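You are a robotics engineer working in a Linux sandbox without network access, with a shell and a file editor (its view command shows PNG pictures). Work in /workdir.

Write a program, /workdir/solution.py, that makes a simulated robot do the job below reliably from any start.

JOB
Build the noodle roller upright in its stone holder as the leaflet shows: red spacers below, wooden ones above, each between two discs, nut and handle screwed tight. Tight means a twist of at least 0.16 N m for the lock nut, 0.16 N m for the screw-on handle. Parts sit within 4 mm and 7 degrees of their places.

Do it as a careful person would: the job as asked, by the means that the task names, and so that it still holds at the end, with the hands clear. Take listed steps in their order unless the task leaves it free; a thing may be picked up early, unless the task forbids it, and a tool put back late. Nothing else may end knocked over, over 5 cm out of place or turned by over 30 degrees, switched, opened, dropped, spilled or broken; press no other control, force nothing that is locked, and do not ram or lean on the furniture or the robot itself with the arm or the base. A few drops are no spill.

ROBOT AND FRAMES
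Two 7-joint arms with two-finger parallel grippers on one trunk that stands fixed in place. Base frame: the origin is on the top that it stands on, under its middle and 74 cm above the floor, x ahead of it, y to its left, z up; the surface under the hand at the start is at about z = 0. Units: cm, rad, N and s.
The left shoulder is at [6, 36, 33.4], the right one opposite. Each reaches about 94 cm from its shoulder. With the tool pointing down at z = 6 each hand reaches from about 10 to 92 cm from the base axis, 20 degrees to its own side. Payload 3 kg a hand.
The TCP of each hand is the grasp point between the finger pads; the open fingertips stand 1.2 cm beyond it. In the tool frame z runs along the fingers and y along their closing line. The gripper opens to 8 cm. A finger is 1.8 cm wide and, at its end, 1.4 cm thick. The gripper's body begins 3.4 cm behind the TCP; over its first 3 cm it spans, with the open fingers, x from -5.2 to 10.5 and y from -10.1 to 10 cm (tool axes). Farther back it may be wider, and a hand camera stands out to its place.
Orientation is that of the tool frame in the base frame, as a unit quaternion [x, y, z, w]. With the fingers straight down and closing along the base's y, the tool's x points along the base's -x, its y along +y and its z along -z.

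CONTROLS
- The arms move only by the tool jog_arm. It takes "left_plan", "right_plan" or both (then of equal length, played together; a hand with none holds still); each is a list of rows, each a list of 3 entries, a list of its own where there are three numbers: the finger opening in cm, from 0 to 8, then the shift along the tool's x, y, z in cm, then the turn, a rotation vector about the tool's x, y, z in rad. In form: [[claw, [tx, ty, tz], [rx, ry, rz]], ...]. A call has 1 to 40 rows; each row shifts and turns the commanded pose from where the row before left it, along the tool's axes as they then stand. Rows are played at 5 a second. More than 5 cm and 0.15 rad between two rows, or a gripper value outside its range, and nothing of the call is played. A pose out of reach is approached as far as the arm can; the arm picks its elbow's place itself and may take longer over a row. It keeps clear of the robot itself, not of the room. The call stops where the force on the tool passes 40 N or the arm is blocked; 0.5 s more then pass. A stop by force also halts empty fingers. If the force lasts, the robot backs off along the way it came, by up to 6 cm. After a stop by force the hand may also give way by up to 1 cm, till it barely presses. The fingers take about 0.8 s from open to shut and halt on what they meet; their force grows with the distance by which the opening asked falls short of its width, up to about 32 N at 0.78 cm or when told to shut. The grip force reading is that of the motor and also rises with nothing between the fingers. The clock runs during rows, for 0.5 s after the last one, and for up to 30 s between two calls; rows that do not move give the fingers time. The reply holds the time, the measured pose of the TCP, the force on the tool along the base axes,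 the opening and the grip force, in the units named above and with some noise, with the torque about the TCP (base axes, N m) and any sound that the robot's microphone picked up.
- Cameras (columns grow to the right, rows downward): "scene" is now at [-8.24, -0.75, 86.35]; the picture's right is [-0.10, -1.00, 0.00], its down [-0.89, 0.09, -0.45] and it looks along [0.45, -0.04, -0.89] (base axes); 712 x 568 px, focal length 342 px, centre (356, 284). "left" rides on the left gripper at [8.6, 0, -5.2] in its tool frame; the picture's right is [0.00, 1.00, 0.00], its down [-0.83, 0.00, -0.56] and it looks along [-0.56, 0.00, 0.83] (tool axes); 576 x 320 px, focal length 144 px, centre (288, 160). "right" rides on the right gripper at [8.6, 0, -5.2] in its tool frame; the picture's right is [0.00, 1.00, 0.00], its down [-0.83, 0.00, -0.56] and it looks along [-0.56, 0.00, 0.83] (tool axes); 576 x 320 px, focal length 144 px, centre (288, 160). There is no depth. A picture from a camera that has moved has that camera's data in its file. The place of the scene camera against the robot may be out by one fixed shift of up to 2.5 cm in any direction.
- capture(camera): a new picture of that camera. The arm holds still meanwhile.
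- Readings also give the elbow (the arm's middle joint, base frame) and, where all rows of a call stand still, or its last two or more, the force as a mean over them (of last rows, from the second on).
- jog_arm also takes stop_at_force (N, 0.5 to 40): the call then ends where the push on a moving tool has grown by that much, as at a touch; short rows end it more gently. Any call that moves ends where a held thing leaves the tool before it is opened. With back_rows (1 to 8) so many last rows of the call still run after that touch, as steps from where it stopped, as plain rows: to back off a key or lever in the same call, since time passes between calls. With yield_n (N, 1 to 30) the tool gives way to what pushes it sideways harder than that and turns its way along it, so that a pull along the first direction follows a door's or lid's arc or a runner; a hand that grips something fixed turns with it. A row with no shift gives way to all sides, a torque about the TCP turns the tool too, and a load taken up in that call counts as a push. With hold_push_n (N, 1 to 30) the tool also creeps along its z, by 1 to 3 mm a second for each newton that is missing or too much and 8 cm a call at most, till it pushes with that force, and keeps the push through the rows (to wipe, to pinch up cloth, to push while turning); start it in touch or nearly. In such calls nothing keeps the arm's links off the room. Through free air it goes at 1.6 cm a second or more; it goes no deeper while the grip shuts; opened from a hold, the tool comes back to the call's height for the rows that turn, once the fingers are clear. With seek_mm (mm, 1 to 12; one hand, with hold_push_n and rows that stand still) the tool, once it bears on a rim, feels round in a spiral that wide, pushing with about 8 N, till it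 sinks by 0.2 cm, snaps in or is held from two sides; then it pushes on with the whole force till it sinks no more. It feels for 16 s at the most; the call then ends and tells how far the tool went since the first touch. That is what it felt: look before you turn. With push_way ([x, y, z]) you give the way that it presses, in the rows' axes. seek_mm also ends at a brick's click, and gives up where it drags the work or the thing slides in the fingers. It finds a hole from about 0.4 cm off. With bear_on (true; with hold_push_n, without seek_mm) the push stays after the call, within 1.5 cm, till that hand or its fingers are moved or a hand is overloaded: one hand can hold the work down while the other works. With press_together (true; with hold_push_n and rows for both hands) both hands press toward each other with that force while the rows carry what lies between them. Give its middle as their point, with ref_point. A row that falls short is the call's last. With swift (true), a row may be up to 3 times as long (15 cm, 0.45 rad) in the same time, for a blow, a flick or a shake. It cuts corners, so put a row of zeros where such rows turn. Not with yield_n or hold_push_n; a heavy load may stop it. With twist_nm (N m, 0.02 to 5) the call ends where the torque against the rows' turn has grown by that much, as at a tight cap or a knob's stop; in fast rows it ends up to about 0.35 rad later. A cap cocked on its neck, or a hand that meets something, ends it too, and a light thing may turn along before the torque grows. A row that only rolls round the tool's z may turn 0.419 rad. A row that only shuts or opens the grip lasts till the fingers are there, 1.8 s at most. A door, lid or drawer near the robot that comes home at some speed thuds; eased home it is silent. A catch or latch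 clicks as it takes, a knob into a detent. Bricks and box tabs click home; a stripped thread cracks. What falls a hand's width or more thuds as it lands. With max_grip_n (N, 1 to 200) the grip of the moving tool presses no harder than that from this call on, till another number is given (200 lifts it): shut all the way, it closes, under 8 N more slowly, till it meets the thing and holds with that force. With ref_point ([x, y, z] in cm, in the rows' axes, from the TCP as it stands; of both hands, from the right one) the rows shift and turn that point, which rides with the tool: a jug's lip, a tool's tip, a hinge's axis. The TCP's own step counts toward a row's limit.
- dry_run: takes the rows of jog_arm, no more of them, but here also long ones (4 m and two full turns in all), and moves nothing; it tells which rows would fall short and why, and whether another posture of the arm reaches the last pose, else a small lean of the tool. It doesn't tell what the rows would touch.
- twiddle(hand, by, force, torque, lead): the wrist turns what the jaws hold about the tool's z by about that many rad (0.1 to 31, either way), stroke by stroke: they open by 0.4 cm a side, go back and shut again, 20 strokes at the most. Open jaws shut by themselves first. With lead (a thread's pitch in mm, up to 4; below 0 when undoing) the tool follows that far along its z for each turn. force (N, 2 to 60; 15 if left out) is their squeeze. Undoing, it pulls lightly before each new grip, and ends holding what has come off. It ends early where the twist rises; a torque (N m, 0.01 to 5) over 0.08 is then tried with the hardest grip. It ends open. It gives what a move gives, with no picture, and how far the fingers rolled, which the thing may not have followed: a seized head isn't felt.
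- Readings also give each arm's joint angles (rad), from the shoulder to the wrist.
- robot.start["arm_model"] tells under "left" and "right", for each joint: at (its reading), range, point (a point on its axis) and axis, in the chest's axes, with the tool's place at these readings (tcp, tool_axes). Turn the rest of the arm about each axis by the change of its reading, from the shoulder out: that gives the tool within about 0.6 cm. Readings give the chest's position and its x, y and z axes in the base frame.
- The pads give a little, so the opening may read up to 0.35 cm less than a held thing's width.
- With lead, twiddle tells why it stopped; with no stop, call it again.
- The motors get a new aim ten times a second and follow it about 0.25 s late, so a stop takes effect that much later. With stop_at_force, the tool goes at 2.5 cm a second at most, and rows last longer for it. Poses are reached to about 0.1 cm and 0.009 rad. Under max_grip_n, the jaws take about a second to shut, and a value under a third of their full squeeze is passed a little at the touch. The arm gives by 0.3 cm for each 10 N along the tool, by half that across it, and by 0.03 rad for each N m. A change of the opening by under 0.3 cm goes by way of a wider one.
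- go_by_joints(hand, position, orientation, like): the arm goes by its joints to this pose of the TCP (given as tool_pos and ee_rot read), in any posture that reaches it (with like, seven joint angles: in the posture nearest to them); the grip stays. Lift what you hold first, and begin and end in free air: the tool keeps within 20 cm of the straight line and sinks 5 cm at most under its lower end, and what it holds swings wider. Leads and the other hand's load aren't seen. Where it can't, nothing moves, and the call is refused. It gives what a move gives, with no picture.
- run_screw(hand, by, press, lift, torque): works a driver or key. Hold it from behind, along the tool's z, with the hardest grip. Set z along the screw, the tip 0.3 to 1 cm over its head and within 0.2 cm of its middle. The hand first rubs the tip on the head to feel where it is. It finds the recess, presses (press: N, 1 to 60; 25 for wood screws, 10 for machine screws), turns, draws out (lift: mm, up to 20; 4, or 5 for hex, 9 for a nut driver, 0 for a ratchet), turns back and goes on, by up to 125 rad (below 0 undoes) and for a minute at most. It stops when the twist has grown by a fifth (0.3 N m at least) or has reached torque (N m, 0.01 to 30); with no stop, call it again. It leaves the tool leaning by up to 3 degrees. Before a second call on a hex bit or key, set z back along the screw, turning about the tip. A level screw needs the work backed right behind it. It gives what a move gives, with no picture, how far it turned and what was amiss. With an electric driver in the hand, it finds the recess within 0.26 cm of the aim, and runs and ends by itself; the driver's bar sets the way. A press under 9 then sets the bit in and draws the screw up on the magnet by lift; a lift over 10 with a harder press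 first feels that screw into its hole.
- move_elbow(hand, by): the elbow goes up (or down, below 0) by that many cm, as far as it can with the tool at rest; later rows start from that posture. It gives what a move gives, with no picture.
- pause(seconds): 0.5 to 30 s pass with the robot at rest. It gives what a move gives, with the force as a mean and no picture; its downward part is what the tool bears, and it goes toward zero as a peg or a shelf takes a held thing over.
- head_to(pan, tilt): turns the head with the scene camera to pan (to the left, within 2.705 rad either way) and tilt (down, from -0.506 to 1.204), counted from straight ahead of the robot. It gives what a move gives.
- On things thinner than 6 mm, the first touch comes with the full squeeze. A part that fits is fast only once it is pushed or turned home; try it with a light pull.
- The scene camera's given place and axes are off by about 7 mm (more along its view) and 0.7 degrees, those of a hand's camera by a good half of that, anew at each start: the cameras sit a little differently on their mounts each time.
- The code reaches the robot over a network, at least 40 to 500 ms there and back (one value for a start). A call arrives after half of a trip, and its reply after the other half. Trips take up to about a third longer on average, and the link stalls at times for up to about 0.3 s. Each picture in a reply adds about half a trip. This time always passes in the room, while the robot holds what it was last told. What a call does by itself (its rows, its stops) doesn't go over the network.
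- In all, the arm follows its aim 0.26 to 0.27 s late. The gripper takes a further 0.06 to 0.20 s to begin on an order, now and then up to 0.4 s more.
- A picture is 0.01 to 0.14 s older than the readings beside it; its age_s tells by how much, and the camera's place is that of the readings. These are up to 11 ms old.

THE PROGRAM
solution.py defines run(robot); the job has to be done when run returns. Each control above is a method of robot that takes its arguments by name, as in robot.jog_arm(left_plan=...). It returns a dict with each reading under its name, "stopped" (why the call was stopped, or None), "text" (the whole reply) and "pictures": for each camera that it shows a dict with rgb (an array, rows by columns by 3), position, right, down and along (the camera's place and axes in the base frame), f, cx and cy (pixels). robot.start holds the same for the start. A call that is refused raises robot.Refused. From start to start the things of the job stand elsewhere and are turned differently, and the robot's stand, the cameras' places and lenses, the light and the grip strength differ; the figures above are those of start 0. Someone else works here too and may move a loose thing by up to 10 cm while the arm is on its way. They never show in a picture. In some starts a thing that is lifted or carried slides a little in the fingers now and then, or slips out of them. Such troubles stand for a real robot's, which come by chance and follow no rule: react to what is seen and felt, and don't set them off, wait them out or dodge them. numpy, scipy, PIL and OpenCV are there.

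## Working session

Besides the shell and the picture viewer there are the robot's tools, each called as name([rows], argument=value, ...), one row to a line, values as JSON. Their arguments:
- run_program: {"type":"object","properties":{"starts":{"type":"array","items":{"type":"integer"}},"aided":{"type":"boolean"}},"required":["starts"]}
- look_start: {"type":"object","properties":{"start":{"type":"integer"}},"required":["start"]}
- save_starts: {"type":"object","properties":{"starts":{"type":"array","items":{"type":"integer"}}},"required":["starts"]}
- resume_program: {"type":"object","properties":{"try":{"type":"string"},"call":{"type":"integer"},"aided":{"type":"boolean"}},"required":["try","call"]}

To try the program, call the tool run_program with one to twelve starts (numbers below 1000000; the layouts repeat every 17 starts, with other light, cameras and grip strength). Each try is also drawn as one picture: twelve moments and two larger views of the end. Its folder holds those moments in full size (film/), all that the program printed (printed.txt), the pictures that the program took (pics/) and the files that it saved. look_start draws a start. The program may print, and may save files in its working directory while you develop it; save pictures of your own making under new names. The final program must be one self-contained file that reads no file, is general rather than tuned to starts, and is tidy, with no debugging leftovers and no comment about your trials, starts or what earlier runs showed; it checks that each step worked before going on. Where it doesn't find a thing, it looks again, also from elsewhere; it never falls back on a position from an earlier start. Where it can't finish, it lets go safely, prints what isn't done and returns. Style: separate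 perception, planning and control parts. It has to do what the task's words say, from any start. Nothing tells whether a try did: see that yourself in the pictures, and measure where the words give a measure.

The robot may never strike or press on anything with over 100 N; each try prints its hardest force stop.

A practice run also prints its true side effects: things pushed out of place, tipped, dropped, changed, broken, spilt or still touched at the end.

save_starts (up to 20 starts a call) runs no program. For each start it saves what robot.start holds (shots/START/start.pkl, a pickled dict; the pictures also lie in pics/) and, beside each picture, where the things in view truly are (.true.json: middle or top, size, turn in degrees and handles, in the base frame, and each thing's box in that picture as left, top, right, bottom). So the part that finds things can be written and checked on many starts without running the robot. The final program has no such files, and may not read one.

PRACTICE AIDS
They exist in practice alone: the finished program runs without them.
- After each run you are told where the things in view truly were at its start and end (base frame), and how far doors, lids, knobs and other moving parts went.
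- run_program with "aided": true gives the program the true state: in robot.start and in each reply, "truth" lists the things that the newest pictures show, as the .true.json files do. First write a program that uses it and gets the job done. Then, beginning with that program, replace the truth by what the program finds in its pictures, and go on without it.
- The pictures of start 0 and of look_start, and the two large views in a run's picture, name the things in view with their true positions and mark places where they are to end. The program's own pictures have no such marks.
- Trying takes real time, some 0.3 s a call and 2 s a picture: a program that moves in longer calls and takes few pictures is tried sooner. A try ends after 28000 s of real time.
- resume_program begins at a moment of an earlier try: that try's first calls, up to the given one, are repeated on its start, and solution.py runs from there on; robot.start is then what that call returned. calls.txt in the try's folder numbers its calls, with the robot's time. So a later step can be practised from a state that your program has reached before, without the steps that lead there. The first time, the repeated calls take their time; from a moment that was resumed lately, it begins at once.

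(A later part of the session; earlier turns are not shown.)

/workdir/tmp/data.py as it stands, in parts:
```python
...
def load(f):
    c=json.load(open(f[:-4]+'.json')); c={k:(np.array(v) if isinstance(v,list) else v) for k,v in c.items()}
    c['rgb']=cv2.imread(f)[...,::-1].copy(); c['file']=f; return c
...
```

View /workdir/tmp/m.png

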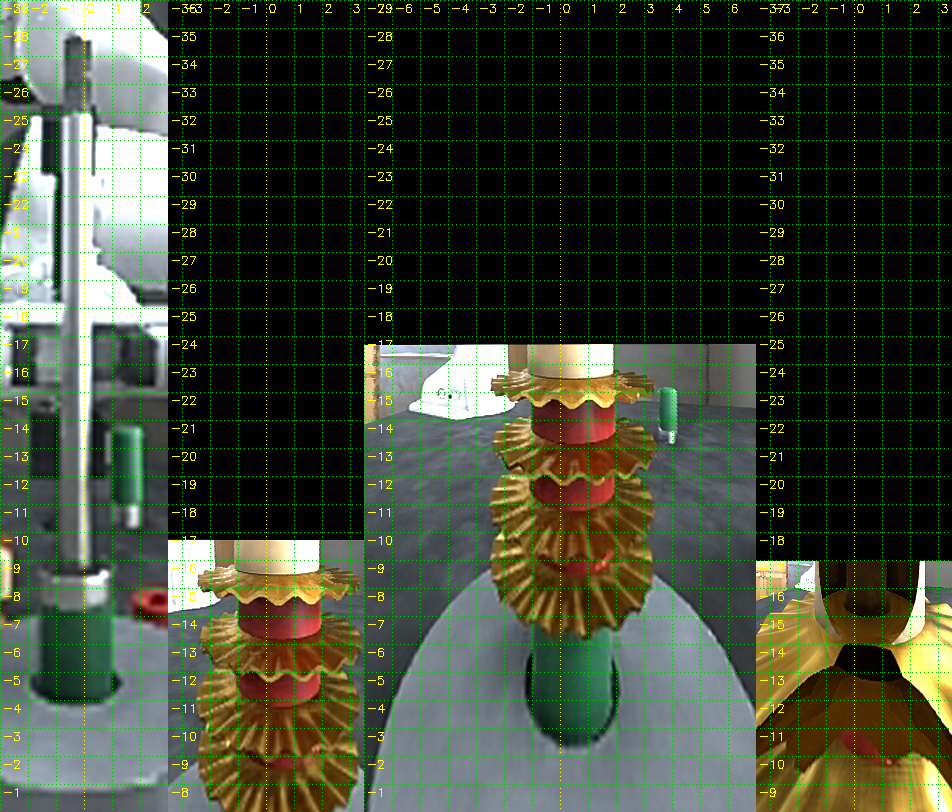

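```bash
cd /workdir; ls; ls src tmp runs; cat src/a_head.py; cat src/c_plan.py
```

```text
pics
runs
shots
solution.py
src
start0
tmp
runs:
002_start0
003_start0
004_start0
005_start0
006_start0
007_start0
008_start0
009_start0
010_start0
011_start0
012_start0
013_start0
014_start0
015_start1
015_start10
015_start11
015_start12
015_start2
015_start3
015_start4
015_start5
015_start6
015_start7
015_start8
015_start9
016_start7

src:
a_head.py
c_plan.py
kin0.py
x_exp.py
x_more.py

tmp:
a.png
data.py
last.sh
leaf.py
leaf003.png
leaf005.png
leaf008.png
leaf010.png
leaf012.png
m.png
m0.png
m12.png
m6.png
mont.py
rect.py
show.py
t1.py
t10.py
t11.py
t12.py
t2.py
t3.py
t4.py
t5.py
t6.py
t7.py
t8.py
t9.py
"""Builds the noodle roller in its stone holder.

The order is the leaflet's: spindle, three times a disc and a red spacer, three times a disc
and a wooden spacer, the last disc, the lock nut, the handle.  Lengths are in cm, angles in rad.
The file has five parts: geometry, perception, planning, control and the job itself.
"""
from dataclasses import dataclass, field

import cv2
import numpy as np
from scipy import ndimage
from scipy.optimize import least_squares
from scipy.spatial.transform import Rotation

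# ======================================================================================
# Geometry and the parts' measures
# ======================================================================================

EX, EY, UP = np.eye(3)
SIDES = ("left", "right")


def unit(v):
    v = np.asarray(v, float)
    return v / np.linalg.norm(v, axis=-1, keepdims=True)


def turn(vector):
    """Rotation matrix of a rotation vector."""
    return Rotation.from_rotvec(vector).as_matrix()


def turn_vector(matrix):
    return Rotation.from_matrix(matrix).as_rotvec()


def heading(angle):
    return np.array([np.cos(angle), np.sin(angle), 0.0])


def pointing_down(yaw, lean=0.0, roll=0.0):
    """Tool axes with the camera looking toward `yaw`; `lean` swings the fingertips that way."""
    return turn(UP * yaw) @ turn(EX * roll) @ turn(-EY * lean) @ np.diag([-1.0, 1.0, -1.0])


def square_to(axis):
    """Two unit vectors square to `axis` and to each other."""
    first = unit(np.cross(EY if abs(axis[1]) < 0.9 else EX, axis))
    return first, np.cross(axis, first)


@dataclass
class Pose:
    p: np.ndarray
    R: np.ndarray

    def to_base(self, point):
        return np.asarray(point) @ self.R.T + self.p

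    def to_tool(self, point):
        return (np.asarray(point) - self.p) @ self.R

    def moved(self, shift):
        return Pose(self.p + shift, self.R)

    def turned(self, vector, about):
        rotation = turn(vector)
        return Pose(about + rotation @ (self.p - about), rotation @ self.R)


# ======================================================================================
# Planning
# ======================================================================================

# Balls that enclose the links, as (link, x, y, z, radius) from the shoulder with all joints at 0.
LINK_BALLS = np.array(
    [(0, -3, 0, -27, 10.0), (0, 0, 0, -20, 7.0), (1, 0, 0, -12, 6.3), (1, 0, 0, -5, 6.3)]
    + [(1, 0, y, 0, 6.3) for y in (-6.5, 0, 6.5)]
    + [(2, 0, 0, z, 6.3) for z in (8, 15)] + [(3, 1, 0, 22, 6.3)]
    + [(3, 8.25, y, 31.6, 6.3) for y in (-5, 0, 5)]
    + [(4, 3, 0, 38, 6.3), (4, 0, 0, 43, 6.2), (5, 0, 0, 49, 6.0)]
    + [(5, 0, s * y, z, r) for y, z, r in ((3, 55, 5), (7, 62, 4), (7, 70, 5.3)) for s in (-1, 1)]
    + [(6, 0, 0, 70, 5.4), (6, -8.8, 0, 66, 5.0), (6, -8.8, 0, 71, 5.0)]
    + [(7, -8.8, 0, 76, 4.9), (7, -8.8, 6, 77, 3.2)], float)
# Balls that enclose the gripper's body, its box and its camera, as (x, y, z, radius) in tool axes.
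BODY_BALLS = np.array(
    [(0, y, -5.4, 2.25) for y in np.linspace(-8.2, 8.2, 9)]
    + [(0, y, -8.8, 2.9) for y in np.linspace(-7.6, 7.6, 5)]
    + [(-3.5, 0, -6.0, 2.7), (-3.5, 0, -7.5, 2.7), (9.6, 0, -6.6, 2.8), (5.5, 0, -8.4, 1.8)], float)
# The same for one finger, with y counted from its pad.
FINGER_BALLS = np.array([(-0.35, 0.7, 0.5, 0.72), (0.35, 0.7, 0.5, 0.72), (-0.35, 0.75, -0.4, 0.75),
                         (0.35, 0.75, -0.4, 0.75), (0, 1.45, -1.4, 1.1), (0, 1.8, -2.6, 1.2)])
MOUNT_RODS = (((0, 0, 0), (0, 0, 3), 5.8), ((-12, 0, 10), (3.5, 0, 10), 3.6), ((-1, 0, 10), (-16, 0, 90), 3.2))
WALL_X = 73.0
NO_LOAD = np.zeros((0, 4))


def hand_balls(opening, load=NO_LOAD):
    """Balls of the gripper at this opening and of what it holds, in tool axes."""
    finger = FINGER_BALLS + (0, opening / 2, 0, 0)
    return np.vstack([BODY_BALLS, finger, finger * (1, -1, 1, 1), load])


class Kinematics:
    """One arm as a chain of turning joints; every method works on many postures at once."""

    def __init__(self, start, side):
        model = start["arm_model"][side]
        chest, axes = np.array(start["chest position"]), np.array(start["chest axes"]).T
        self.low, self.high = np.array(model["range"]).T
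        self._set_chain(np.array(model["point"]) @ axes.T + chest, unit(np.array(model["axis"]) @ axes.T),
                        axes @ model["tcp"] + chest, axes @ np.array(model["tool_axes"]).T)
        tcp, tool_axes, points, joint_axes, _ = self.forward(-np.array([model["at"]]))
        self._set_chain(points[0], joint_axes[0], tcp[0], tool_axes[0])
        self.shoulder = self.points[0]

    def _set_chain(self, points, axes, tcp, tool_axes):
        self.points, self.axes, self.tcp = points, axes, tcp
        self.tool_axes = Rotation.from_matrix(tool_axes).as_matrix()
        self.cross = np.array([np.cross(np.eye(3), axis) for axis in axes])

    def forward(self, q):
        """TCP, tool axes, joint points, joint axes and each link's motion."""
        R, t = np.tile(np.eye(3), (len(q), 1, 1)), np.zeros((len(q), 3))
        points, axes, links = [], [], [(R, t)]
        for angle, point, axis, K in zip(q.T[:, :, None, None], self.points, self.axes, self.cross):
            points.append(R @ point + t)
            axes.append(R @ axis)
            R = R @ (np.eye(3) + np.sin(angle) * K + (1 - np.cos(angle)) * (K @ K))
            t = points[-1] - R @ point
            links.append((R, t))
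        return R @ self.tcp + t, R @ self.tool_axes, np.stack(points, 1), np.stack(axes, 1), links

    def pose(self, q):
        p, R = self.forward(np.array([q]))[:2]
        return Pose(p[0], R[0])

    def solve(self, p, R, q, steps=36):
        """Postures near the seeds `q` that reach the poses, eased away from the joints' ends."""
        q = np.array(q, float)
        for step in range(steps):
            tcp, tool_axes, points, axes, _ = self.forward(q)
            error = np.hstack([(p - tcp) / 30, turn_vector(R @ tool_axes.transpose(0, 2, 1))])
            Jt = np.concatenate([np.cross(axes, tcp[:, None] - points) / 30, axes], 2)
            J = Jt.transpose(0, 2, 1)
            ease = np.maximum(self.low + 0.45 - q, 0) - np.maximum(q - self.high + 0.45, 0)
            ease = ease[..., None] * (0.6 if step < steps - 6 else 0.0)
            move = (ease + Jt @ np.linalg.solve(J @ Jt + 4e-4 * np.eye(6), error[..., None] - J @ ease))[..., 0]
            move *= np.minimum(1, 0.5 / np.abs(move).max(1, keepdims=True).clip(1e-9))
            q = np.clip(q + move, self.low + 0.02, self.high - 0.02)
        return q, np.linalg.norm(error, axis=1) < 1.5e-3

    def slack(self, q):
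        return np.minimum(q - self.low, self.high - q).min(-1)

    def balls(self, q, hand):
        """Centres (postures, balls, 3) and radii of the links' balls followed by the hand's."""
        tcp, tool_axes, _, _, links = self.forward(q)
        centres = [links[int(link)][0] @ (self.shoulder + (x, y, z)) + links[int(link)][1]
                   for link, x, y, z, _ in LINK_BALLS]
        of_hand = hand[:, :3] @ tool_axes.transpose(0, 2, 1) + tcp[:, None]
        return np.concatenate([np.stack(centres, 1), of_hand], 1), np.r_[LINK_BALLS[:, 4], hand[:, 3]]


def ball_gap(centres, radii, other_centres, other_radii):
    """Smallest gap between two sets of balls, for each posture."""
    squared = ((centres ** 2).sum(-1)[..., None] + (other_centres ** 2).sum(-1)[..., None, :]
               - 2 * centres @ np.swapaxes(other_centres, -1, -2))
    return (np.sqrt(squared.clip(0)) - radii[:, None] - other_radii).min((-1, -2))


def rod_distance(points, rods):
    """Distance from points to the nearest of some rods, each given as (end, end, radius)."""
    gap = np.full(points.shape[:-1], np.inf)
    for start, end, radius in rods:
        line, offset = np.subtract(end, start), points - start
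        along = np.clip(offset @ line / (line @ line), 0, 1)
        gap = np.minimum(gap, np.linalg.norm(offset - along[..., None] * line, axis=-1) - radius)
    return gap


@dataclass
class Room:
    """What a hand must keep off: rods (end, end, radius), drums (centre, radius, top) and wedges."""
    rods: list = field(default_factory=list)
    drums: list = field(default_factory=list)
    wedges: list = field(default_factory=list)

    def distance(self, points):
        """Distance to the nearest thing, the table left out."""
        gap = np.minimum(WALL_X - points[..., 0], rod_distance(points, self.rods))
        for centre, radius, top in self.drums:
            out = np.hypot(points[..., 0] - centre[0], points[..., 1] - centre[1]) - radius
            over = points[..., 2] - top
            gap = np.minimum(gap, np.hypot(out.clip(0), over.clip(0)) + np.maximum(out, over).clip(None, 0))
        for normals, offsets in self.wedges:
            gap = np.minimum(gap, (points @ normals.T - offsets).max(-1))
        return gap

    def hand_gap(self, poses, hand):
        """Clearance of the hand alone in each pose; only the fingertips may come near the table."""
        centres = np.array([pose.to_base(hand[:, :3]) for pose in poses])
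        above = (centres[..., 2] - hand[:, 3])[:, :len(BODY_BALLS)]
        gap = np.minimum(self.distance(centres), rod_distance(centres, MOUNT_RODS)) - hand[:, 3]
        return np.minimum(gap.min(1), above.min(1))


class Planner:
    """Postures and joint paths of one arm that keep clear of the room and of the robot itself."""
    LINK_MARGIN = 1.0

    def __init__(self, kinematics, room, hand, other_arm):
        self.kin, self.room, self.hand, self.other_arm = kinematics, room, hand, other_arm
        self.random = np.random.default_rng(0)

    def gaps(self, q):
        """Clearance of each posture from the room and from the robot."""
        centres, radii = self.kin.balls(q, self.hand)
        link = np.r_[LINK_BALLS[:, 0], np.full(len(self.hand), 8)]
        moving = link >= 2
        padded = (radii + self.LINK_MARGIN * (link < 8))[moving]
        from_room = np.minimum(self.room.distance(centres[:, moving]), centres[:, moving, 2]) - padded
        from_mount = (rod_distance(centres[:, moving], MOUNT_RODS) - radii[moving]).min(1) + 1.5
        base, fore, tip, hand = link <= 2, link == 5, link >= 6, link == 8
        from_robot = np.min([ball_gap(centres[:, tip], radii[tip], centres[:, base], radii[base]),
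                             ball_gap(centres[:, hand], radii[hand], centres[:, fore], radii[fore]) + 4,
                             ball_gap(centres[:, moving], radii[moving], *self.other_arm), from_mount], 0)
        return from_room.min(1), from_robot

    def postures(self, poses, near, tries=24):
        """Postures that reach the poses with the elbow up, and for each the number of its pose."""
        seeds = self.random.uniform(self.kin.low, self.kin.high, (len(poses), tries, 7))
        p = np.repeat([pose.p for pose in poses], tries, 0)
        R = np.repeat([pose.R for pose in poses], tries, 0)
        bearing = np.arctan2(*(p - self.kin.shoulder).T[1::-1]).reshape(-1, tries) * self.kin.axes[0, 2]
        seeds[..., 0] = bearing + self.random.normal(0, 0.6, bearing.shape)
        seeds[..., 1:4] = self.random.normal((0.3, 0, 2.3), (0.4, 0.6, 0.4), bearing.shape + (3,))
        seeds[:, 0] = near
        q, reached = self.kin.solve(p, R, seeds.reshape(-1, 7))
        reached &= self.kin.forward(q)[2][:, 3, 2] > self.kin.shoulder[2] - 2
        return q[reached], np.repeat(np.arange(len(poses)), tries)[reached]

    def _line(self, a, b):
        return np.linspace(a, b, int(np.abs(b - a).max() / 0.045) + 2)

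    def _spare(self, q, ends, berth):
        """Clearance beyond what a path needs: `berth` in the open, less near its two ends."""
        from_room, from_robot = self.gaps(q)
        away = np.linalg.norm(self.kin.forward(q)[0][:, None] - ends[0], axis=-1)
        need = np.minimum(berth, (ends[1] - 0.3 + 0.3 * (away - 3).clip(0)).min(1))
        return np.minimum(from_room - need, from_robot - min(2.5, ends[2].min() - 0.4))

    def _free(self, a, b, ends, berth):
        line = self._line(a, b)
        return all(self._spare(part, ends, berth).min() >= 0 for part in (line[2::5], line) if len(part))

    def _vias(self, a, b, ends, berth, count=110):
        """Clear postures scattered round the way from a to b, the shortest detours first."""
        share = self.random.choice([0.0, 0.25, 0.5, 0.75, 1.0], count)[:, None]
        seeds = a + share * (b - a) + self.random.normal(0, 0.12, (count, 7))
        p, R = self.kin.forward(seeds)[:2]
        lifted, _ = self.kin.solve(p + self.random.normal((0, 0, 10), (6, 6, 8), (count, 3)), R, seeds, 8)
        scattered = np.clip(seeds + self.random.normal(0, 0.4, (count, 7)), self.kin.low + 0.1, self.kin.high - 0.1)
        vias = np.vstack([lifted, scattered])
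        vias = vias[(self._spare(vias, ends, berth) > 0.5) & (self.kin.slack(vias) > 0.08)]
        return vias[np.argsort(np.linalg.norm(vias - a, axis=1) + np.linalg.norm(vias - b, axis=1))]

    def path(self, a, b, berth):
        """Postures after `a`, ending with `b`, joined by clear straight lines; None if none is found."""
        ends = (self.kin.forward(np.array([a, b]))[0], *self.gaps(np.array([a, b])))
        if self._free(a, b, ends, berth):
            return self._hops(a, b)
        from_a, to_b = [], []
        for via in self._vias(a, b, ends, berth)[:70]:
            first, second = self._free(a, via, ends, berth), self._free(via, b, ends, berth)
            if first and second:
                return self._hops(a, via) + self._hops(via, b)
            pairs = [(via, other) for other in to_b[:4] if first] + [(other, via) for other in from_a[:4] if second]
            for one, two in pairs:
                if self._free(one, two, ends, berth):
                    return self._hops(a, one) + self._hops(one, two) + self._hops(two, b)
            from_a += [via] * first
            to_b += [via] * second
        return None

    def _hops(self, a, b):
        """Cuts a joint line into pieces whose TCP stays as near to straight as go_by_joints asks."""
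        tcp = self.kin.forward(self._line(a, b))[0]
        chord = tcp[-1] - tcp[0]
        along = np.clip((tcp - tcp[0]) @ chord / max(chord @ chord, 1e-6), 0, 1)
        bow = np.linalg.norm(tcp - tcp[0] - along[:, None] * chord, axis=1).max()
        if bow < 15 and tcp[:, 2].min() > min(tcp[0, 2], tcp[-1, 2]) - 3.5:
            return [b]
        return self._hops(a, (a + b) / 2) + self._hops((a + b) / 2, b)
```

```bash
cd /workdir; cat src/x_exp.py src/x_more.py; cat tmp/data.py tmp/show.py tmp/rect.py; nproc; free -g
```

```text
import pickle,time
np.set_printoptions(suppress=True,linewidth=200,precision=2)
class Rig:
    def __init__(s,robot):
        s.robot=robot; s.now=robot.start
        st=robot.start if 'arm_model' in robot.start else pickle.load(open('/workdir/shots/0/start.pkl','rb'))
        s.h={k:H(s,k,Kinematics(st,k)) for k in SIDES}; s.room=Room()
    def cap(s,c,names=()):
        r=s.robot.capture(camera=c)
        for t in r.get('truth',[]):
            if any(n in t['name'] for n in names) and np.hypot(t['centre'][0]-36.5,t['centre'][1]+8.5)<4 or t['centre'][2]>5 and names: print('    ',t['name'],t['centre'],t['yaw'],t['tilt'],{k:v for k,v in t.items() if k not in('name','centre','yaw','tilt','size','foot_top_z')} or '')
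        return r
class H:
    def __init__(s,rig,side,kin):
        s.rig,s.side,s.kin=rig,side,kin; s.claw=s.rd('grip_width').__round__(1); s.aim=s.pose; s.load=NO_LOAD; s.quiet=False
    def rd(s,k): return s.rig.now[s.side+'_'+k]
    @property
    def pose(s): return Pose(np.array(s.rd('tool_pos')),Rotation.from_quat(s.rd('ee_rot')).as_matrix())
    @property
    def q(s): return np.array(s.rd('joint angles'))
    def planner(s):
        o=s.rig.h['left' if s.side=='right' else 'right']
        c,r=o.kin.balls(o.q[None],hand_balls(o.claw))
        return Planner(s.kin,s.rig.room,hand_balls(s.claw,s.load),(c[0],r))
    def rep(s,w,r,show=True):
        s.rig.now=r
        extra=[l[:200] for l in r['text'].split('\n') if not l.startswith(('t:','left_','right_','chest','head','left joints','right joints'))]
        if show or extra: print(f"{r['t']} {s.side[0]} {w} p{s.pose.p} e{s.pose.p-s.aim.p} F{s.rd('wrist_force')} T{s.rd('wrist_torque')} w{s.rd('grip_width')} g{s.rd('grasp_force')}",extra or '')
        if r['stopped']: s.aim=s.pose
        return r
    def line(s,goal,step=4.5,hold=1,show=False,**kw):
        r=turn_vector(s.aim.R.T@goal.R); d=goal.p-s.aim.p
        n=int(max(1,np.ceil(np.linalg.norm(d)/step),np.ceil(np.linalg.norm(r)/.14)))
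        rows=[[s.claw,((s.aim.R@turn(r*i/n)).T@d/n).tolist(),(r/n).tolist()] for i in range(n)]+[[s.claw,[0,0,0],[0,0,0]]]*hold
        s.aim=goal
        return s.rep('line',s.rig.robot.jog_arm(**{s.side+'_plan':rows},**kw),show)
    def by(s,d,**kw): return s.line(s.aim.moved(np.array(d,float)),**kw)
    def grip(s,c,n=1,show=True,**kw):
        s.claw=c
        return s.rep('grip',s.rig.robot.jog_arm(**{s.side+'_plan':[[c,[0,0,0],[0,0,0]]]*n},**kw),show)
    def hop(s,w,ps):
        try:
            r=s.rig.robot.go_by_joints(hand=s.side,position=ps.p.tolist(),orientation=Rotation.from_matrix(ps.R).as_quat().tolist(),like=w.tolist())
            s.aim=ps; s.rep('joints',r,False); return True
        except s.rig.robot.Refused as e:
            print('refused',s.pose.p,ps.p)
            if np.abs(w-s.q).max()<.2: return False
            m=(w+s.q)/2
            return s.hop(m,s.kin.pose(m)) and s.hop(w,ps)
    def travel(s,poses,then=None,cost=None):
        P=s.planner(); t=time.time()
        q,i=P.postures(poses,s.q,16 if len(poses)>6 else 40)
        g1,g2=P.gaps(q); sl=s.kin.slack(q)
        if then is not None:
            q2,ok=s.kin.solve(np.array([poses[k].p+then for k in i]),np.array([poses[k].R for k in i]),q,12)
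            g2=np.minimum(g2,P.gaps(q2)[1]); sl=np.minimum(sl,s.kin.slack(q2))*ok
        sc=np.minimum(g1,4)/4+np.minimum(g2,7)/4+np.minimum(sl,.4)*4-0.12*np.linalg.norm(q-s.q,axis=1)-(0 if cost is None else np.array(cost)[i])
        for b in np.argsort(-sc)[:6]:
            t=time.process_time()
            path=P.path(s.q,q[b],5) or P.path(s.q,q[b],2.5)
            t=time.process_time()-t
            if path is None: print('nopath'); continue
            if all(s.hop(w,s.kin.pose(w) if w is not path[-1] else poses[i[b]]) for w in path):
                print(f"{s.rig.now['t']} {s.side[0]} travel hops {len(path)} plan {t:.1f} g{g1[b]:.1f} {g2[b]:.1f} sl{sl[b]:.2f} dq{np.abs(s.q-q[b]).max():.2f} q{s.q}")
                return i[b]
        raise RuntimeError('no travel')
def wedge(foot,yaw,w=42,d=19.3,h=26.5):
    f=heading(yaw); r=np.cross(UP,f); n1=unit(-f*h+UP*d/2); n2=unit(f*h+UP*d/2); foot=np.array([*foot,0])
    N=np.array([n1,n2,r,-r,UP]); return N,np.array([n1@foot,n2@(foot+f*d),r@foot+w/2,-r@foot+w/2,h])
SP=np.array([36.5,-8.5,0])
def room0():
    R=Room(); R.wedges.append(wedge((50.5,-12.5),np.radians(8))); R.drums+=[(SP,5.6,5),(SP,2.7,27.5),((43.8,26.9),1.4,8)]; return R
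def thread(rig,h,xy,z,opening,offset=(0,0),rel=True):
    poses=[Pose(np.array([*xy,z+5]),pointing_down(y)) for y in np.arange(0,6.28,np.pi/8)]
    gap=rig.room.hand_gap([p.moved(-5*UP) for p in poses],hand_balls(opening))
    h.travel(poses,then=-5*UP,cost=-np.minimum(gap,1.5)*2); rig.cap(h.side)
    h.claw=opening; h.by([0,0,-2.5]); h.by([0,0,-2.5],hold=2); p0=h.pose; h.grip(0,2); rig.cap(h.side)
    h.by([0,0,5]); h.load=np.array([[0,0,.5,1.5]])
    return p0
def over(rig,h,z):
    h.travel([Pose(SP+[0,0,z],pointing_down(y)) for y in np.arange(0,6.28,np.pi/6)],then=-6*UP)
def gj(h,p,R,near=None,like=None):
    P=h.planner(); ps=Pose(np.array(p,float),R)
    if like is None:
        q,i=P.postures([ps],h.q,60)
        sc=np.minimum(h.kin.slack(q),.4)*4-0.2*np.linalg.norm(q-(h.q if near is None else near),axis=1); like=q[np.argmax(sc)]
    g=P.gaps(P._line(h.q,like)); t=time.time(); t0=h.rig.now['t']
    try:
        r=h.rig.robot.go_by_joints(hand=h.side,position=ps.p.tolist(),orientation=Rotation.from_matrix(ps.R).as_quat().tolist(),like=list(like))
        dq=np.abs(like-h.q).max(); h.aim=ps; h.rep('joints',r,False); print('ok',p,like,f'line gaps {g[0].min():.1f} {g[1].min():.1f} dq {dq:.2f} dt {r["t"]-t0:.1f} real {time.time()-t:.1f}',np.abs(h.q-like).max().round(2)); return True
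    except h.rig.robot.Refused as e: print('refused',p,like,f'line gaps {g[0].min():.1f} {g[1].min():.1f} end {g[0][-1]:.1f} real {time.time()-t:.1f}')
def settle(h,goal,tol=.06,n=3):
    for i in range(n):
        e=goal.p-h.pose.p
        if np.linalg.norm(e)<tol: break
        h.by(e,hold=1)
    return goal.p-h.pose.p
def pick(rig,h,xy,z,opening,zc,up=5):
    poses=[];cost=[]
    for lean in (0,-.15,.15,-.3,.3):
        for y in np.arange(0,6.28,np.pi/6):
            R=pointing_down(y,lean); poses.append(Pose(np.array([*xy,zc])-R[:,2]*(z-zc)+up*UP,R)); cost.append(abs(lean)*3)
    gap=rig.room.hand_gap([p.moved(-up*UP) for p in poses],hand_balls(opening))
    k=h.travel(poses,then=-up*UP,cost=-np.minimum(gap,1.5)*2+cost); rig.cap(h.side)
    h.claw=opening; h.by([0,0,-up/2]); h.by([0,0,-up/2],hold=2); settle(h,poses[k].moved(-up*UP),.1,1); p0=h.pose; h.grip(0,2)
    loc=poses[k].moved(-up*UP).to_tool(np.array([*xy,zc])); loc=p0.to_tool(np.array([*xy,zc])); loc[1]=0
    h.by([0,0,up]); h.load=np.array([[0,0,.5,1.5]])
    return p0.R,loc
def bring(rig,h,R,loc,zc,tip):
    poses=[]
    for y in np.arange(0,6.28,np.pi/6):
        Q=turn(UP*y)@R; poses.append(Pose(np.array([tip[0],tip[1],zc])-Q@loc,Q))
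    return poses[h.travel(poses,then=-6*UP)]
def put(rig,h,R,loc,half,opening,tip):
    g=bring(rig,h,R,loc,tip[2]+half+3,tip); rig.cap(h.side)
    for off in ((0,0),(.2,0),(-.2,0),(0,.2),(0,-.2)):
        a=g.moved(np.array([*off,-2.3])); h.line(a); e=settle(h,a,.07,2)
        r=h.by([0,0,-2.2-half],step=.4,show=True,stop_at_force=4)
        if not r['stopped']: break
        h.line(a)
    h.grip(opening,3,show=False); h.load=NO_LOAD; h.by([0,0,6])
def park(rig,h):
    s=1 if h.side=='left' else -1
    h.travel([Pose(np.array([36,s*36,25.]),pointing_down(y)) for y in np.arange(0,6.28,np.pi/4)])
def show(rig,cam,names):
    r=rig.robot.capture(camera=cam)
    for t in r.get('truth',[]):
        if any(n in t['name'] for n in names): print('    ',t['name'],t['centre'],t['yaw'],t['tilt'],{k:v for k,v in t.items() if k not in('name','centre','yaw','tilt','size','foot_top_z','box')} or '')
def tw(rig,h,**kw):
    t=time.time()
    r=rig.robot.twiddle(hand=h.side,**kw); print(kw,'real',round(time.time()-t)); h.rep('twiddle',r); h.aim=h.pose; h.claw=round(h.rd('grip_width'),1); print('   q',h.q,{k:v for k,v in r.items() if not k.startswith(('left','right','chest','head')) and k not in('text','truth','pictures')})
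    return r
def roll(h,ang,dz=0,claw=None,rate=.4,pre=0,**kw):
    n=int(np.ceil(abs(ang)/rate)); 
    if claw is not None: h.claw=claw
    rows=[[h.claw,[0,0,0],[0,0,0]]]*pre+[[h.claw,[0,0,dz/n],[0,0,ang/n]]]*n
    h.aim=Pose(h.aim.p+h.aim.R[:,2]*dz,h.aim.R@turn(UP*ang))
    return h.rep(f'roll {ang:.2f}',h.rig.robot.jog_arm(**{h.side+'_plan':rows},**kw),True)
def tr(r,names=('nut','spindle','handle')):
    print('     ',[(t['name'][-7:],t['centre'],t['yaw'],t['tilt']) for t in r.get('truth',[]) if any(n in t['name'] for n in names) and t['centre'][2]>5])
def sideways(az,p): 
    z=heading(az)*np.cos(p)-UP*np.sin(p); x=heading(az)*np.sin(p)+UP*np.cos(p); return np.array([x,np.cross(z,x),z]).T
def hold(rig,h,xy,zc=7.1,p=16,delta=.8):
    azs=np.radians(np.arange(65,115,10)); poses=[]
    for az in azs:
        Q=sideways(az,np.radians(p)); poses.append(Pose(np.array([*xy,zc])-Q[:,2]*delta-6*heading(az),Q))
    h.grip(5,1,show=False)
    k=h.travel(poses); rig.cap(h.side); f=heading(azs[k])
    h.by(4*f,step=1,show=True); settle(h,poses[k].moved(4*f),.07,2); h.by(2*f,step=.3,show=True,stop_at_force=4); rig.cap(h.side)
    return f
def tighten(rig,h,goal=.28):
    for i in range(14):
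        n=2; h.aim=Pose(h.aim.p,h.aim.R@turn(UP*.05))
        r=rig.robot.jog_arm(**{h.side+'_plan':[[0,[0,0,0],[0,0,.025]]]*2+[[0,[0,0,0],[0,0,0]]]*5}); h.rep('tight',r)
        if h.rd('wrist_torque')[2]>goal: break
    tr(rig.robot.capture(camera=h.side))
import json,glob,cv2,re,numpy as np,os,pickle
def load(f):
    c=json.load(open(f[:-4]+'.json')); c={k:(np.array(v) if isinstance(v,list) else v) for k,v in c.items()}
    c['rgb']=cv2.imread(f)[...,::-1].copy(); c['file']=f; return c
def truth(s):
    T={}
    for f in glob.glob(f'/workdir/shots/{s%17}/pics/*.true.json'):
        t=json.load(open(f))
        for x in t['things']:
            L=T.setdefault(x['name'],[])
            if not any(np.linalg.norm(np.array(x['centre'])-y)<.5 for y in L): L.append(np.array(x['centre']))
    return T
def pics(run,cam): return [load(f) for f in sorted(glob.glob(f'/workdir/runs/{run}/pics/*_{cam}.png'))]
import sys, cv2, numpy as np, glob
# usage: show.py out scale rot files...
out=sys.argv[1]; sc=float(sys.argv[2]); rot=int(sys.argv[3]); cols=int(sys.argv[4])
ims=[]
for f in sys.argv[5:]:
    im=cv2.imread(f)
    if rot: im=im[::-1,::-1]
    im=cv2.resize(im,None,fx=sc,fy=sc,interpolation=cv2.INTER_CUBIC)
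    cv2.putText(im,f.split('/')[-1][:-4],(5,18),0,0.6,(0,255,255),2)
    ims.append(im)
h=max(i.shape[0] for i in ims); w=max(i.shape[1] for i in ims)
ims=[np.pad(i,((0,h-i.shape[0]),(0,w-i.shape[1]),(0,0))) for i in ims]
while len(ims)%cols: ims.append(np.zeros_like(ims[0]))
cv2.imwrite(out,np.vstack([np.hstack(ims[k:k+cols]) for k in range(0,len(ims),cols)]))
import json,cv2,numpy as np
def rect(f,p,e1,e2,rng1,rng2,sc=60,grid=1,gain=1.3):
    im=cv2.imread(f+'.png'); c=json.load(open(f+'.json'))
    u=np.arange(rng1[0],rng1[1],1/sc); v=np.arange(rng2[0],rng2[1],1/sc)
    U,V=np.meshgrid(u,v)
    X=np.array(p)+U[...,None]*np.array(e1)+V[...,None]*np.array(e2)-np.array(c['position'])
    z=X@c['along']; mx=(c['cx']+c['f']*(X@c['right'])/z-.5).astype('f4'); my=(c['cy']+c['f']*(X@c['down'])/z-.5).astype('f4')
    o=cv2.remap(im,mx,my,cv2.INTER_CUBIC); o=np.clip(o*float(gain),0,255).astype('u1')
    for a in np.arange(np.ceil(rng1[0]),rng1[1],grid):
        x=int((a-rng1[0])*sc); o[::4,x]=(0,255,255) if a==0 else (0,200,0); cv2.putText(o,str(int(a)),(x+2,12),0,.4,(0,255,255))
    for a in np.arange(np.ceil(rng2[0]),rng2[1],grid):
        x=int((a-rng2[0])*sc); o[x,::4]=(0,255,255) if a==0 else (0,200,0); cv2.putText(o,str(int(a)),(2,x+12),0,.4,(0,255,255))
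    return o
2
               total        used        free      shared  buff/cache   available
Mem:               3           0           3           0           0           3
Swap:              0           0           0
```

```bash
cd /workdir; cat solution.py | tail -60; ls runs/015_start1/pics; cat runs/015_start1/printed.txt | head -40; python3 -c "
import json
print(json.load(open('shots/0/pics/000_scene.true.json')))" | head -c 3000
```

```text
    for lean in (0,-.15,.15,-.3,.3):
        for y in np.arange(0,6.28,np.pi/6):
            R=pointing_down(y,lean); poses.append(Pose(np.array([*xy,zc])-R[:,2]*(z-zc)+up*UP,R)); cost.append(abs(lean)*3)
    gap=rig.room.hand_gap([p.moved(-up*UP) for p in poses],hand_balls(opening))
    k=h.travel(poses,then=-up*UP,cost=-np.minimum(gap,1.5)*2+cost); rig.cap(h.side)
    h.claw=opening; h.by([0,0,-up/2]); h.by([0,0,-up/2],hold=2); settle(h,poses[k].moved(-up*UP),.1,1); p0=h.pose; h.grip(0,2)
    loc=poses[k].moved(-up*UP).to_tool(np.array([*xy,zc])); loc=p0.to_tool(np.array([*xy,zc])); loc[1]=0
    h.by([0,0,up]); h.load=np.array([[0,0,.5,1.5]])
    return p0.R,loc
def bring(rig,h,R,loc,zc,tip):
    poses=[]
    for y in np.arange(0,6.28,np.pi/6):
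        Q=turn(UP*y)@R; poses.append(Pose(np.array([tip[0],tip[1],zc])-Q@loc,Q))
    return poses[h.travel(poses,then=-6*UP)]
def put(rig,h,R,loc,half,opening,tip):
    g=bring(rig,h,R,loc,tip[2]+half+3,tip); rig.cap(h.side)
    for off in ((0,0),(.2,0),(-.2,0),(0,.2),(0,-.2)):
        a=g.moved(np.array([*off,-2.3])); h.line(a); e=settle(h,a,.07,2)
        r=h.by([0,0,-2.2-half],step=.4,show=True,stop_at_force=4)
        if not r['stopped']: break
        h.line(a)
    h.grip(opening,3,show=False); h.load=NO_LOAD; h.by([0,0,6])
def park(rig,h):
    s=1 if h.side=='left' else -1
    h.travel([Pose(np.array([36,s*36,25.]),pointing_down(y)) for y in np.arange(0,6.28,np.pi/4)])
def show(rig,cam,names):
    r=rig.robot.capture(camera=cam)
    for t in r.get('truth',[]):
        if any(n in t['name'] for n in names): print('    ',t['name'],t['centre'],t['yaw'],t['tilt'],{k:v for k,v in t.items() if k not in('name','centre','yaw','tilt','size','foot_top_z','box')} or '')
def tw(rig,h,**kw):
    t=time.time()
    r=rig.robot.twiddle(hand=h.side,**kw); print(kw,'real',round(time.time()-t)); h.rep('twiddle',r); h.aim=h.pose; h.claw=round(h.rd('grip_width'),1); print('   q',h.q,{k:v for k,v in r.items() if not k.startswith(('left','right','chest','head')) and k not in('text','truth','pictures')})
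    return r
def roll(h,ang,dz=0,claw=None,rate=.4,pre=0,**kw):
    n=int(np.ceil(abs(ang)/rate)); 
    if claw is not None: h.claw=claw
    rows=[[h.claw,[0,0,0],[0,0,0]]]*pre+[[h.claw,[0,0,dz/n],[0,0,ang/n]]]*n
    h.aim=Pose(h.aim.p+h.aim.R[:,2]*dz,h.aim.R@turn(UP*ang))
    return h.rep(f'roll {ang:.2f}',h.rig.robot.jog_arm(**{h.side+'_plan':rows},**kw),True)
def tr(r,names=('nut','spindle','handle')):
    print('     ',[(t['name'][-7:],t['centre'],t['yaw'],t['tilt']) for t in r.get('truth',[]) if any(n in t['name'] for n in names) and t['centre'][2]>5])
def sideways(az,p): 
    z=heading(az)*np.cos(p)-UP*np.sin(p); x=heading(az)*np.sin(p)+UP*np.cos(p); return np.array([x,np.cross(z,x),z]).T
def hold(rig,h,xy,zc=7.1,p=16,delta=.8):
    azs=np.radians(np.arange(65,115,10)); poses=[]
    for az in azs:
        Q=sideways(az,np.radians(p)); poses.append(Pose(np.array([*xy,zc])-Q[:,2]*delta-6*heading(az),Q))
    h.grip(5,1,show=False)
    k=h.travel(poses); rig.cap(h.side); f=heading(azs[k])
    h.by(4*f,step=1,show=True); settle(h,poses[k].moved(4*f),.07,2); h.by(2*f,step=.3,show=True,stop_at_force=4); rig.cap(h.side)
    return f
def tighten(rig,h,goal=.28):
    for i in range(14):
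        n=2; h.aim=Pose(h.aim.p,h.aim.R@turn(UP*.05))
        r=rig.robot.jog_arm(**{h.side+'_plan':[[0,[0,0,0],[0,0,.025]]]*2+[[0,[0,0,0],[0,0,0]]]*5}); h.rep('tight',r)
        if h.rd('wrist_torque')[2]>goal: break
    tr(rig.robot.capture(camera=h.side))
def run(robot):
    for pan,tilt in ((1.9,.5),(2.6,.4),(2.2,1.1),(-2.2,.7),(1.0,.5),(-1.2,.6)):
        robot.head_to(pan=pan,tilt=tilt); r=robot.capture(camera='scene')
000_left.json
000_left.png
000_right.json
000_right.png
000_scene.json
000_scene.png
005_left.json
005_left.png
007_right.json
007_right.png
008_scene.json
008_scene.png
010_left.json
010_left.png
013_left.json
013_left.png
015_left.json
015_left.png
018_left.json
018_left.png
022_left.json
022_left.png
027_right.json
027_right.png
030_right.json
030_right.png
032_right.json
032_right.png
036_right.json
036_right.png
5.5 l travel hops 1 plan 0.0 g20.1 9.1 sl0.41 dq0.01 q[ 0.49 -1.   -0.7   2.63 -0.58  1.42 -1.4 ]
9.1 r travel hops 1 plan 0.0 g17.3 9.1 sl0.41 dq0.00 q[ 0.49 -1.   -0.69  2.63 -0.58  1.41 -1.4 ]
12.2 l travel hops 1 plan 0.0 g13.5 8.9 sl0.35 dq0.05 q[ 1.78 -0.72 -1.04  2.69 -0.74  1.01 -1.81]
15.7 l travel hops 1 plan 0.0 g10.9 10.6 sl0.28 dq0.06 q[ 1.96 -1.23 -1.48  2.77 -1.36  1.28  0.  ]
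18.8 l travel hops 1 plan 0.0 g16.7 9.6 sl0.36 dq0.01 q[ 2.06 -1.11 -1.33  2.68 -1.16  1.26  1.58]
26.1 l travel hops 1 plan 0.0 g10.1 10.4 sl0.34 dq0.03 q[ 2.15 -0.94 -1.57  2.69 -1.26  1.01 -3.1 ]
refused [32.98  9.96 12.99] [37.  28.4  7. ]
29.6 l travel hops 1 plan 0.0 g3.7 8.4 sl0.22 dq0.03 q[ 1.62 -0.85 -1.77  2.82 -1.49  0.83 -2.47]
33.1 l travel hops 2 plan 0.0 g20.2 9.0 sl0.45 dq0.03 q[ 0.8  -1.25 -0.84  2.59 -0.79  1.63 -2.75]
35.5 r travel hops 1 plan 0.0 g9.0 8.4 sl0.29 dq0.04 q[ 1.5  -1.12 -1.14  2.74 -1.    1.32 -2.02]
38.6 r travel hops 1 plan 0.0 g6.4 9.0 sl0.23 dq0.06 q[ 1.53 -0.79 -1.38  2.81 -1.1   0.9  -0.46]
41.4 r travel hops 1 plan 0.0 g12.6 8.3 sl0.23 dq0.06 q[ 1.31 -0.73 -1.07  2.82 -0.83  0.92  0.96]
45.8 r travel hops 2 plan 0.0 g5.6 7.6 sl0.22 dq0.02 q[ 2.28  0.66 -1.69  2.82  1.08  0.76  1.19]
real 1797970365.3543894
{'time_s': 0.0, 'things': [{'name': 'roller spindle', 'centre': [20.4, 18.0, 1.0], 'size': [2.6, 2.6, 26.4], 'yaw': 147.0, 'tilt': 93, 'foot_top_z': [-1.1, 3.2], 'box': [225, 327, 320, 361]}, {'name': 'fluted disc', 'centre': [27.0, -20.9, 2.2], 'size': [5.2, 5.2, 0.6], 'yaw': -100.0, 'tilt': 0, 'foot_top_z': [1.9, 2.5], 'box': [405, 301, 423, 318]}, {'name': 'short spacer', 'centre': [32.3, 6.1, 0.6], 'size': [2.8, 2.8, 1.3], 'yaw': 79.0, 'tilt': 0, 'foot_top_z': [0.0, 1.3], 'box': [311, 296, 321, 307]}, {'name': 'fluted disc', 'centre': [25.7, -29.0, 2.2], 'size': [5.2, 5.2, 0.6], 'yaw': -100.0, 'tilt': 0, 'foot_top_z': [1.9, 2.5], 'box': [434, 303, 453, 321]}, {'name': 'short spacer', 'centre': [32.7, 18.7, 0.6], 'size': [2.8, 2.8, 1.3], 'yaw': -86.0, 'tilt': 0, 'foot_top_z': [0.0, 1.3], 'box': [266, 298, 277, 309]}, {'name': 'fluted disc', 'centre': [24.3, -37.1, 2.2], 'size': [5.2, 5.2, 0.6], 'yaw': -100.0, 'tilt': 0, 'foot_top_z':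 [1.9, 2.5], 'box': [464, 305, 483, 323]}, {'name': 'short spacer', 'centre': [42.6, 7.5, 0.6], 'size': [2.8, 2.8, 1.3], 'yaw': -32.0, 'tilt': 0, 'foot_top_z': [0.0, 1.3], 'box': [305, 265, 315, 276]}, {'name': 'fluted disc', 'centre': [22.9, -45.2, 2.2], 'size': [5.2, 5.2, 0.6], 'yaw': -100.0, 'tilt': 0, 'foot_top_z': [1.9, 2.5], 'box': [494, 308, 513, 326]}, {'name': 'long spacer', 'centre': [32.7, 12.5, 1.3], 'size': [2.8, 2.8, 2.5], 'yaw': 170.0, 'tilt': 0, 'foot_top_z': [0.0, 2.5], 'box': [288, 295, 299, 307]}, {'name': 'fluted disc', 'centre': [34.2, -26.3, 2.2], 'size': [5.2, 5.2, 0.6], 'yaw': -100.0, 'tilt': 0, 'foot_top_z': [1.9, 2.5], 'box': [419, 277, 438, 293]}, {'name': 'long spacer', 'centre': [26.7, 0.9, 1.3], 'size': [2.8, 2.8, 2.5], 'yaw': -89.0, 'tilt': 0, 'foot_top_z': [0.0, 2.5], 'box': [330, 311, 341, 324]}, {'name': 'fluted disc', 'centre': [32.8, -34.4, 2.2], 'size': [5.2, 5.2, 0.6], 'yaw': -100.0, 'tilt': 0, 'foot_top_z': [1.9, 2.5], 'box': [448, 279, 466, 296]}, {'name': 'long spacer', 'centre': [47.7, 20.0, 1.3], 'size': [2.8, 2.8, 2.5], 'yaw': -71.0, 'tilt': 0, 'foot_top_z': [0.0, 2.5], 'box': [262, 251, 274, 264]}, {'name': 'fluted disc', 'centre': [31.5, -42.5, 2.2], 'size': [5.2, 5.2, 0.6], 'yaw': -100.0, 'tilt': 0, 'foot_top_z': [1.9, 2.5], 'box': [477, 281, 495, 298]}, {'name': 'lock nut', 'centre': [38.0, 26.3, 0.6], 'size': [2.9, 2.9, 1.1], 'yaw': -79.0, 'tilt': 0, 'foot_top_z': [0.0, 1.1], 'box': [240, 284, 251, 294]}, {'name': 'screw-on handle', 'centre': [43.8, 26.9, 4.0], 'size': [2.6, 2.6, 8.0], 'yaw': -82.0, 'tilt': 0, 'foot_top_z': [0.0, 8.0], 'box': [233, 255, 250, 276]}]}
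```

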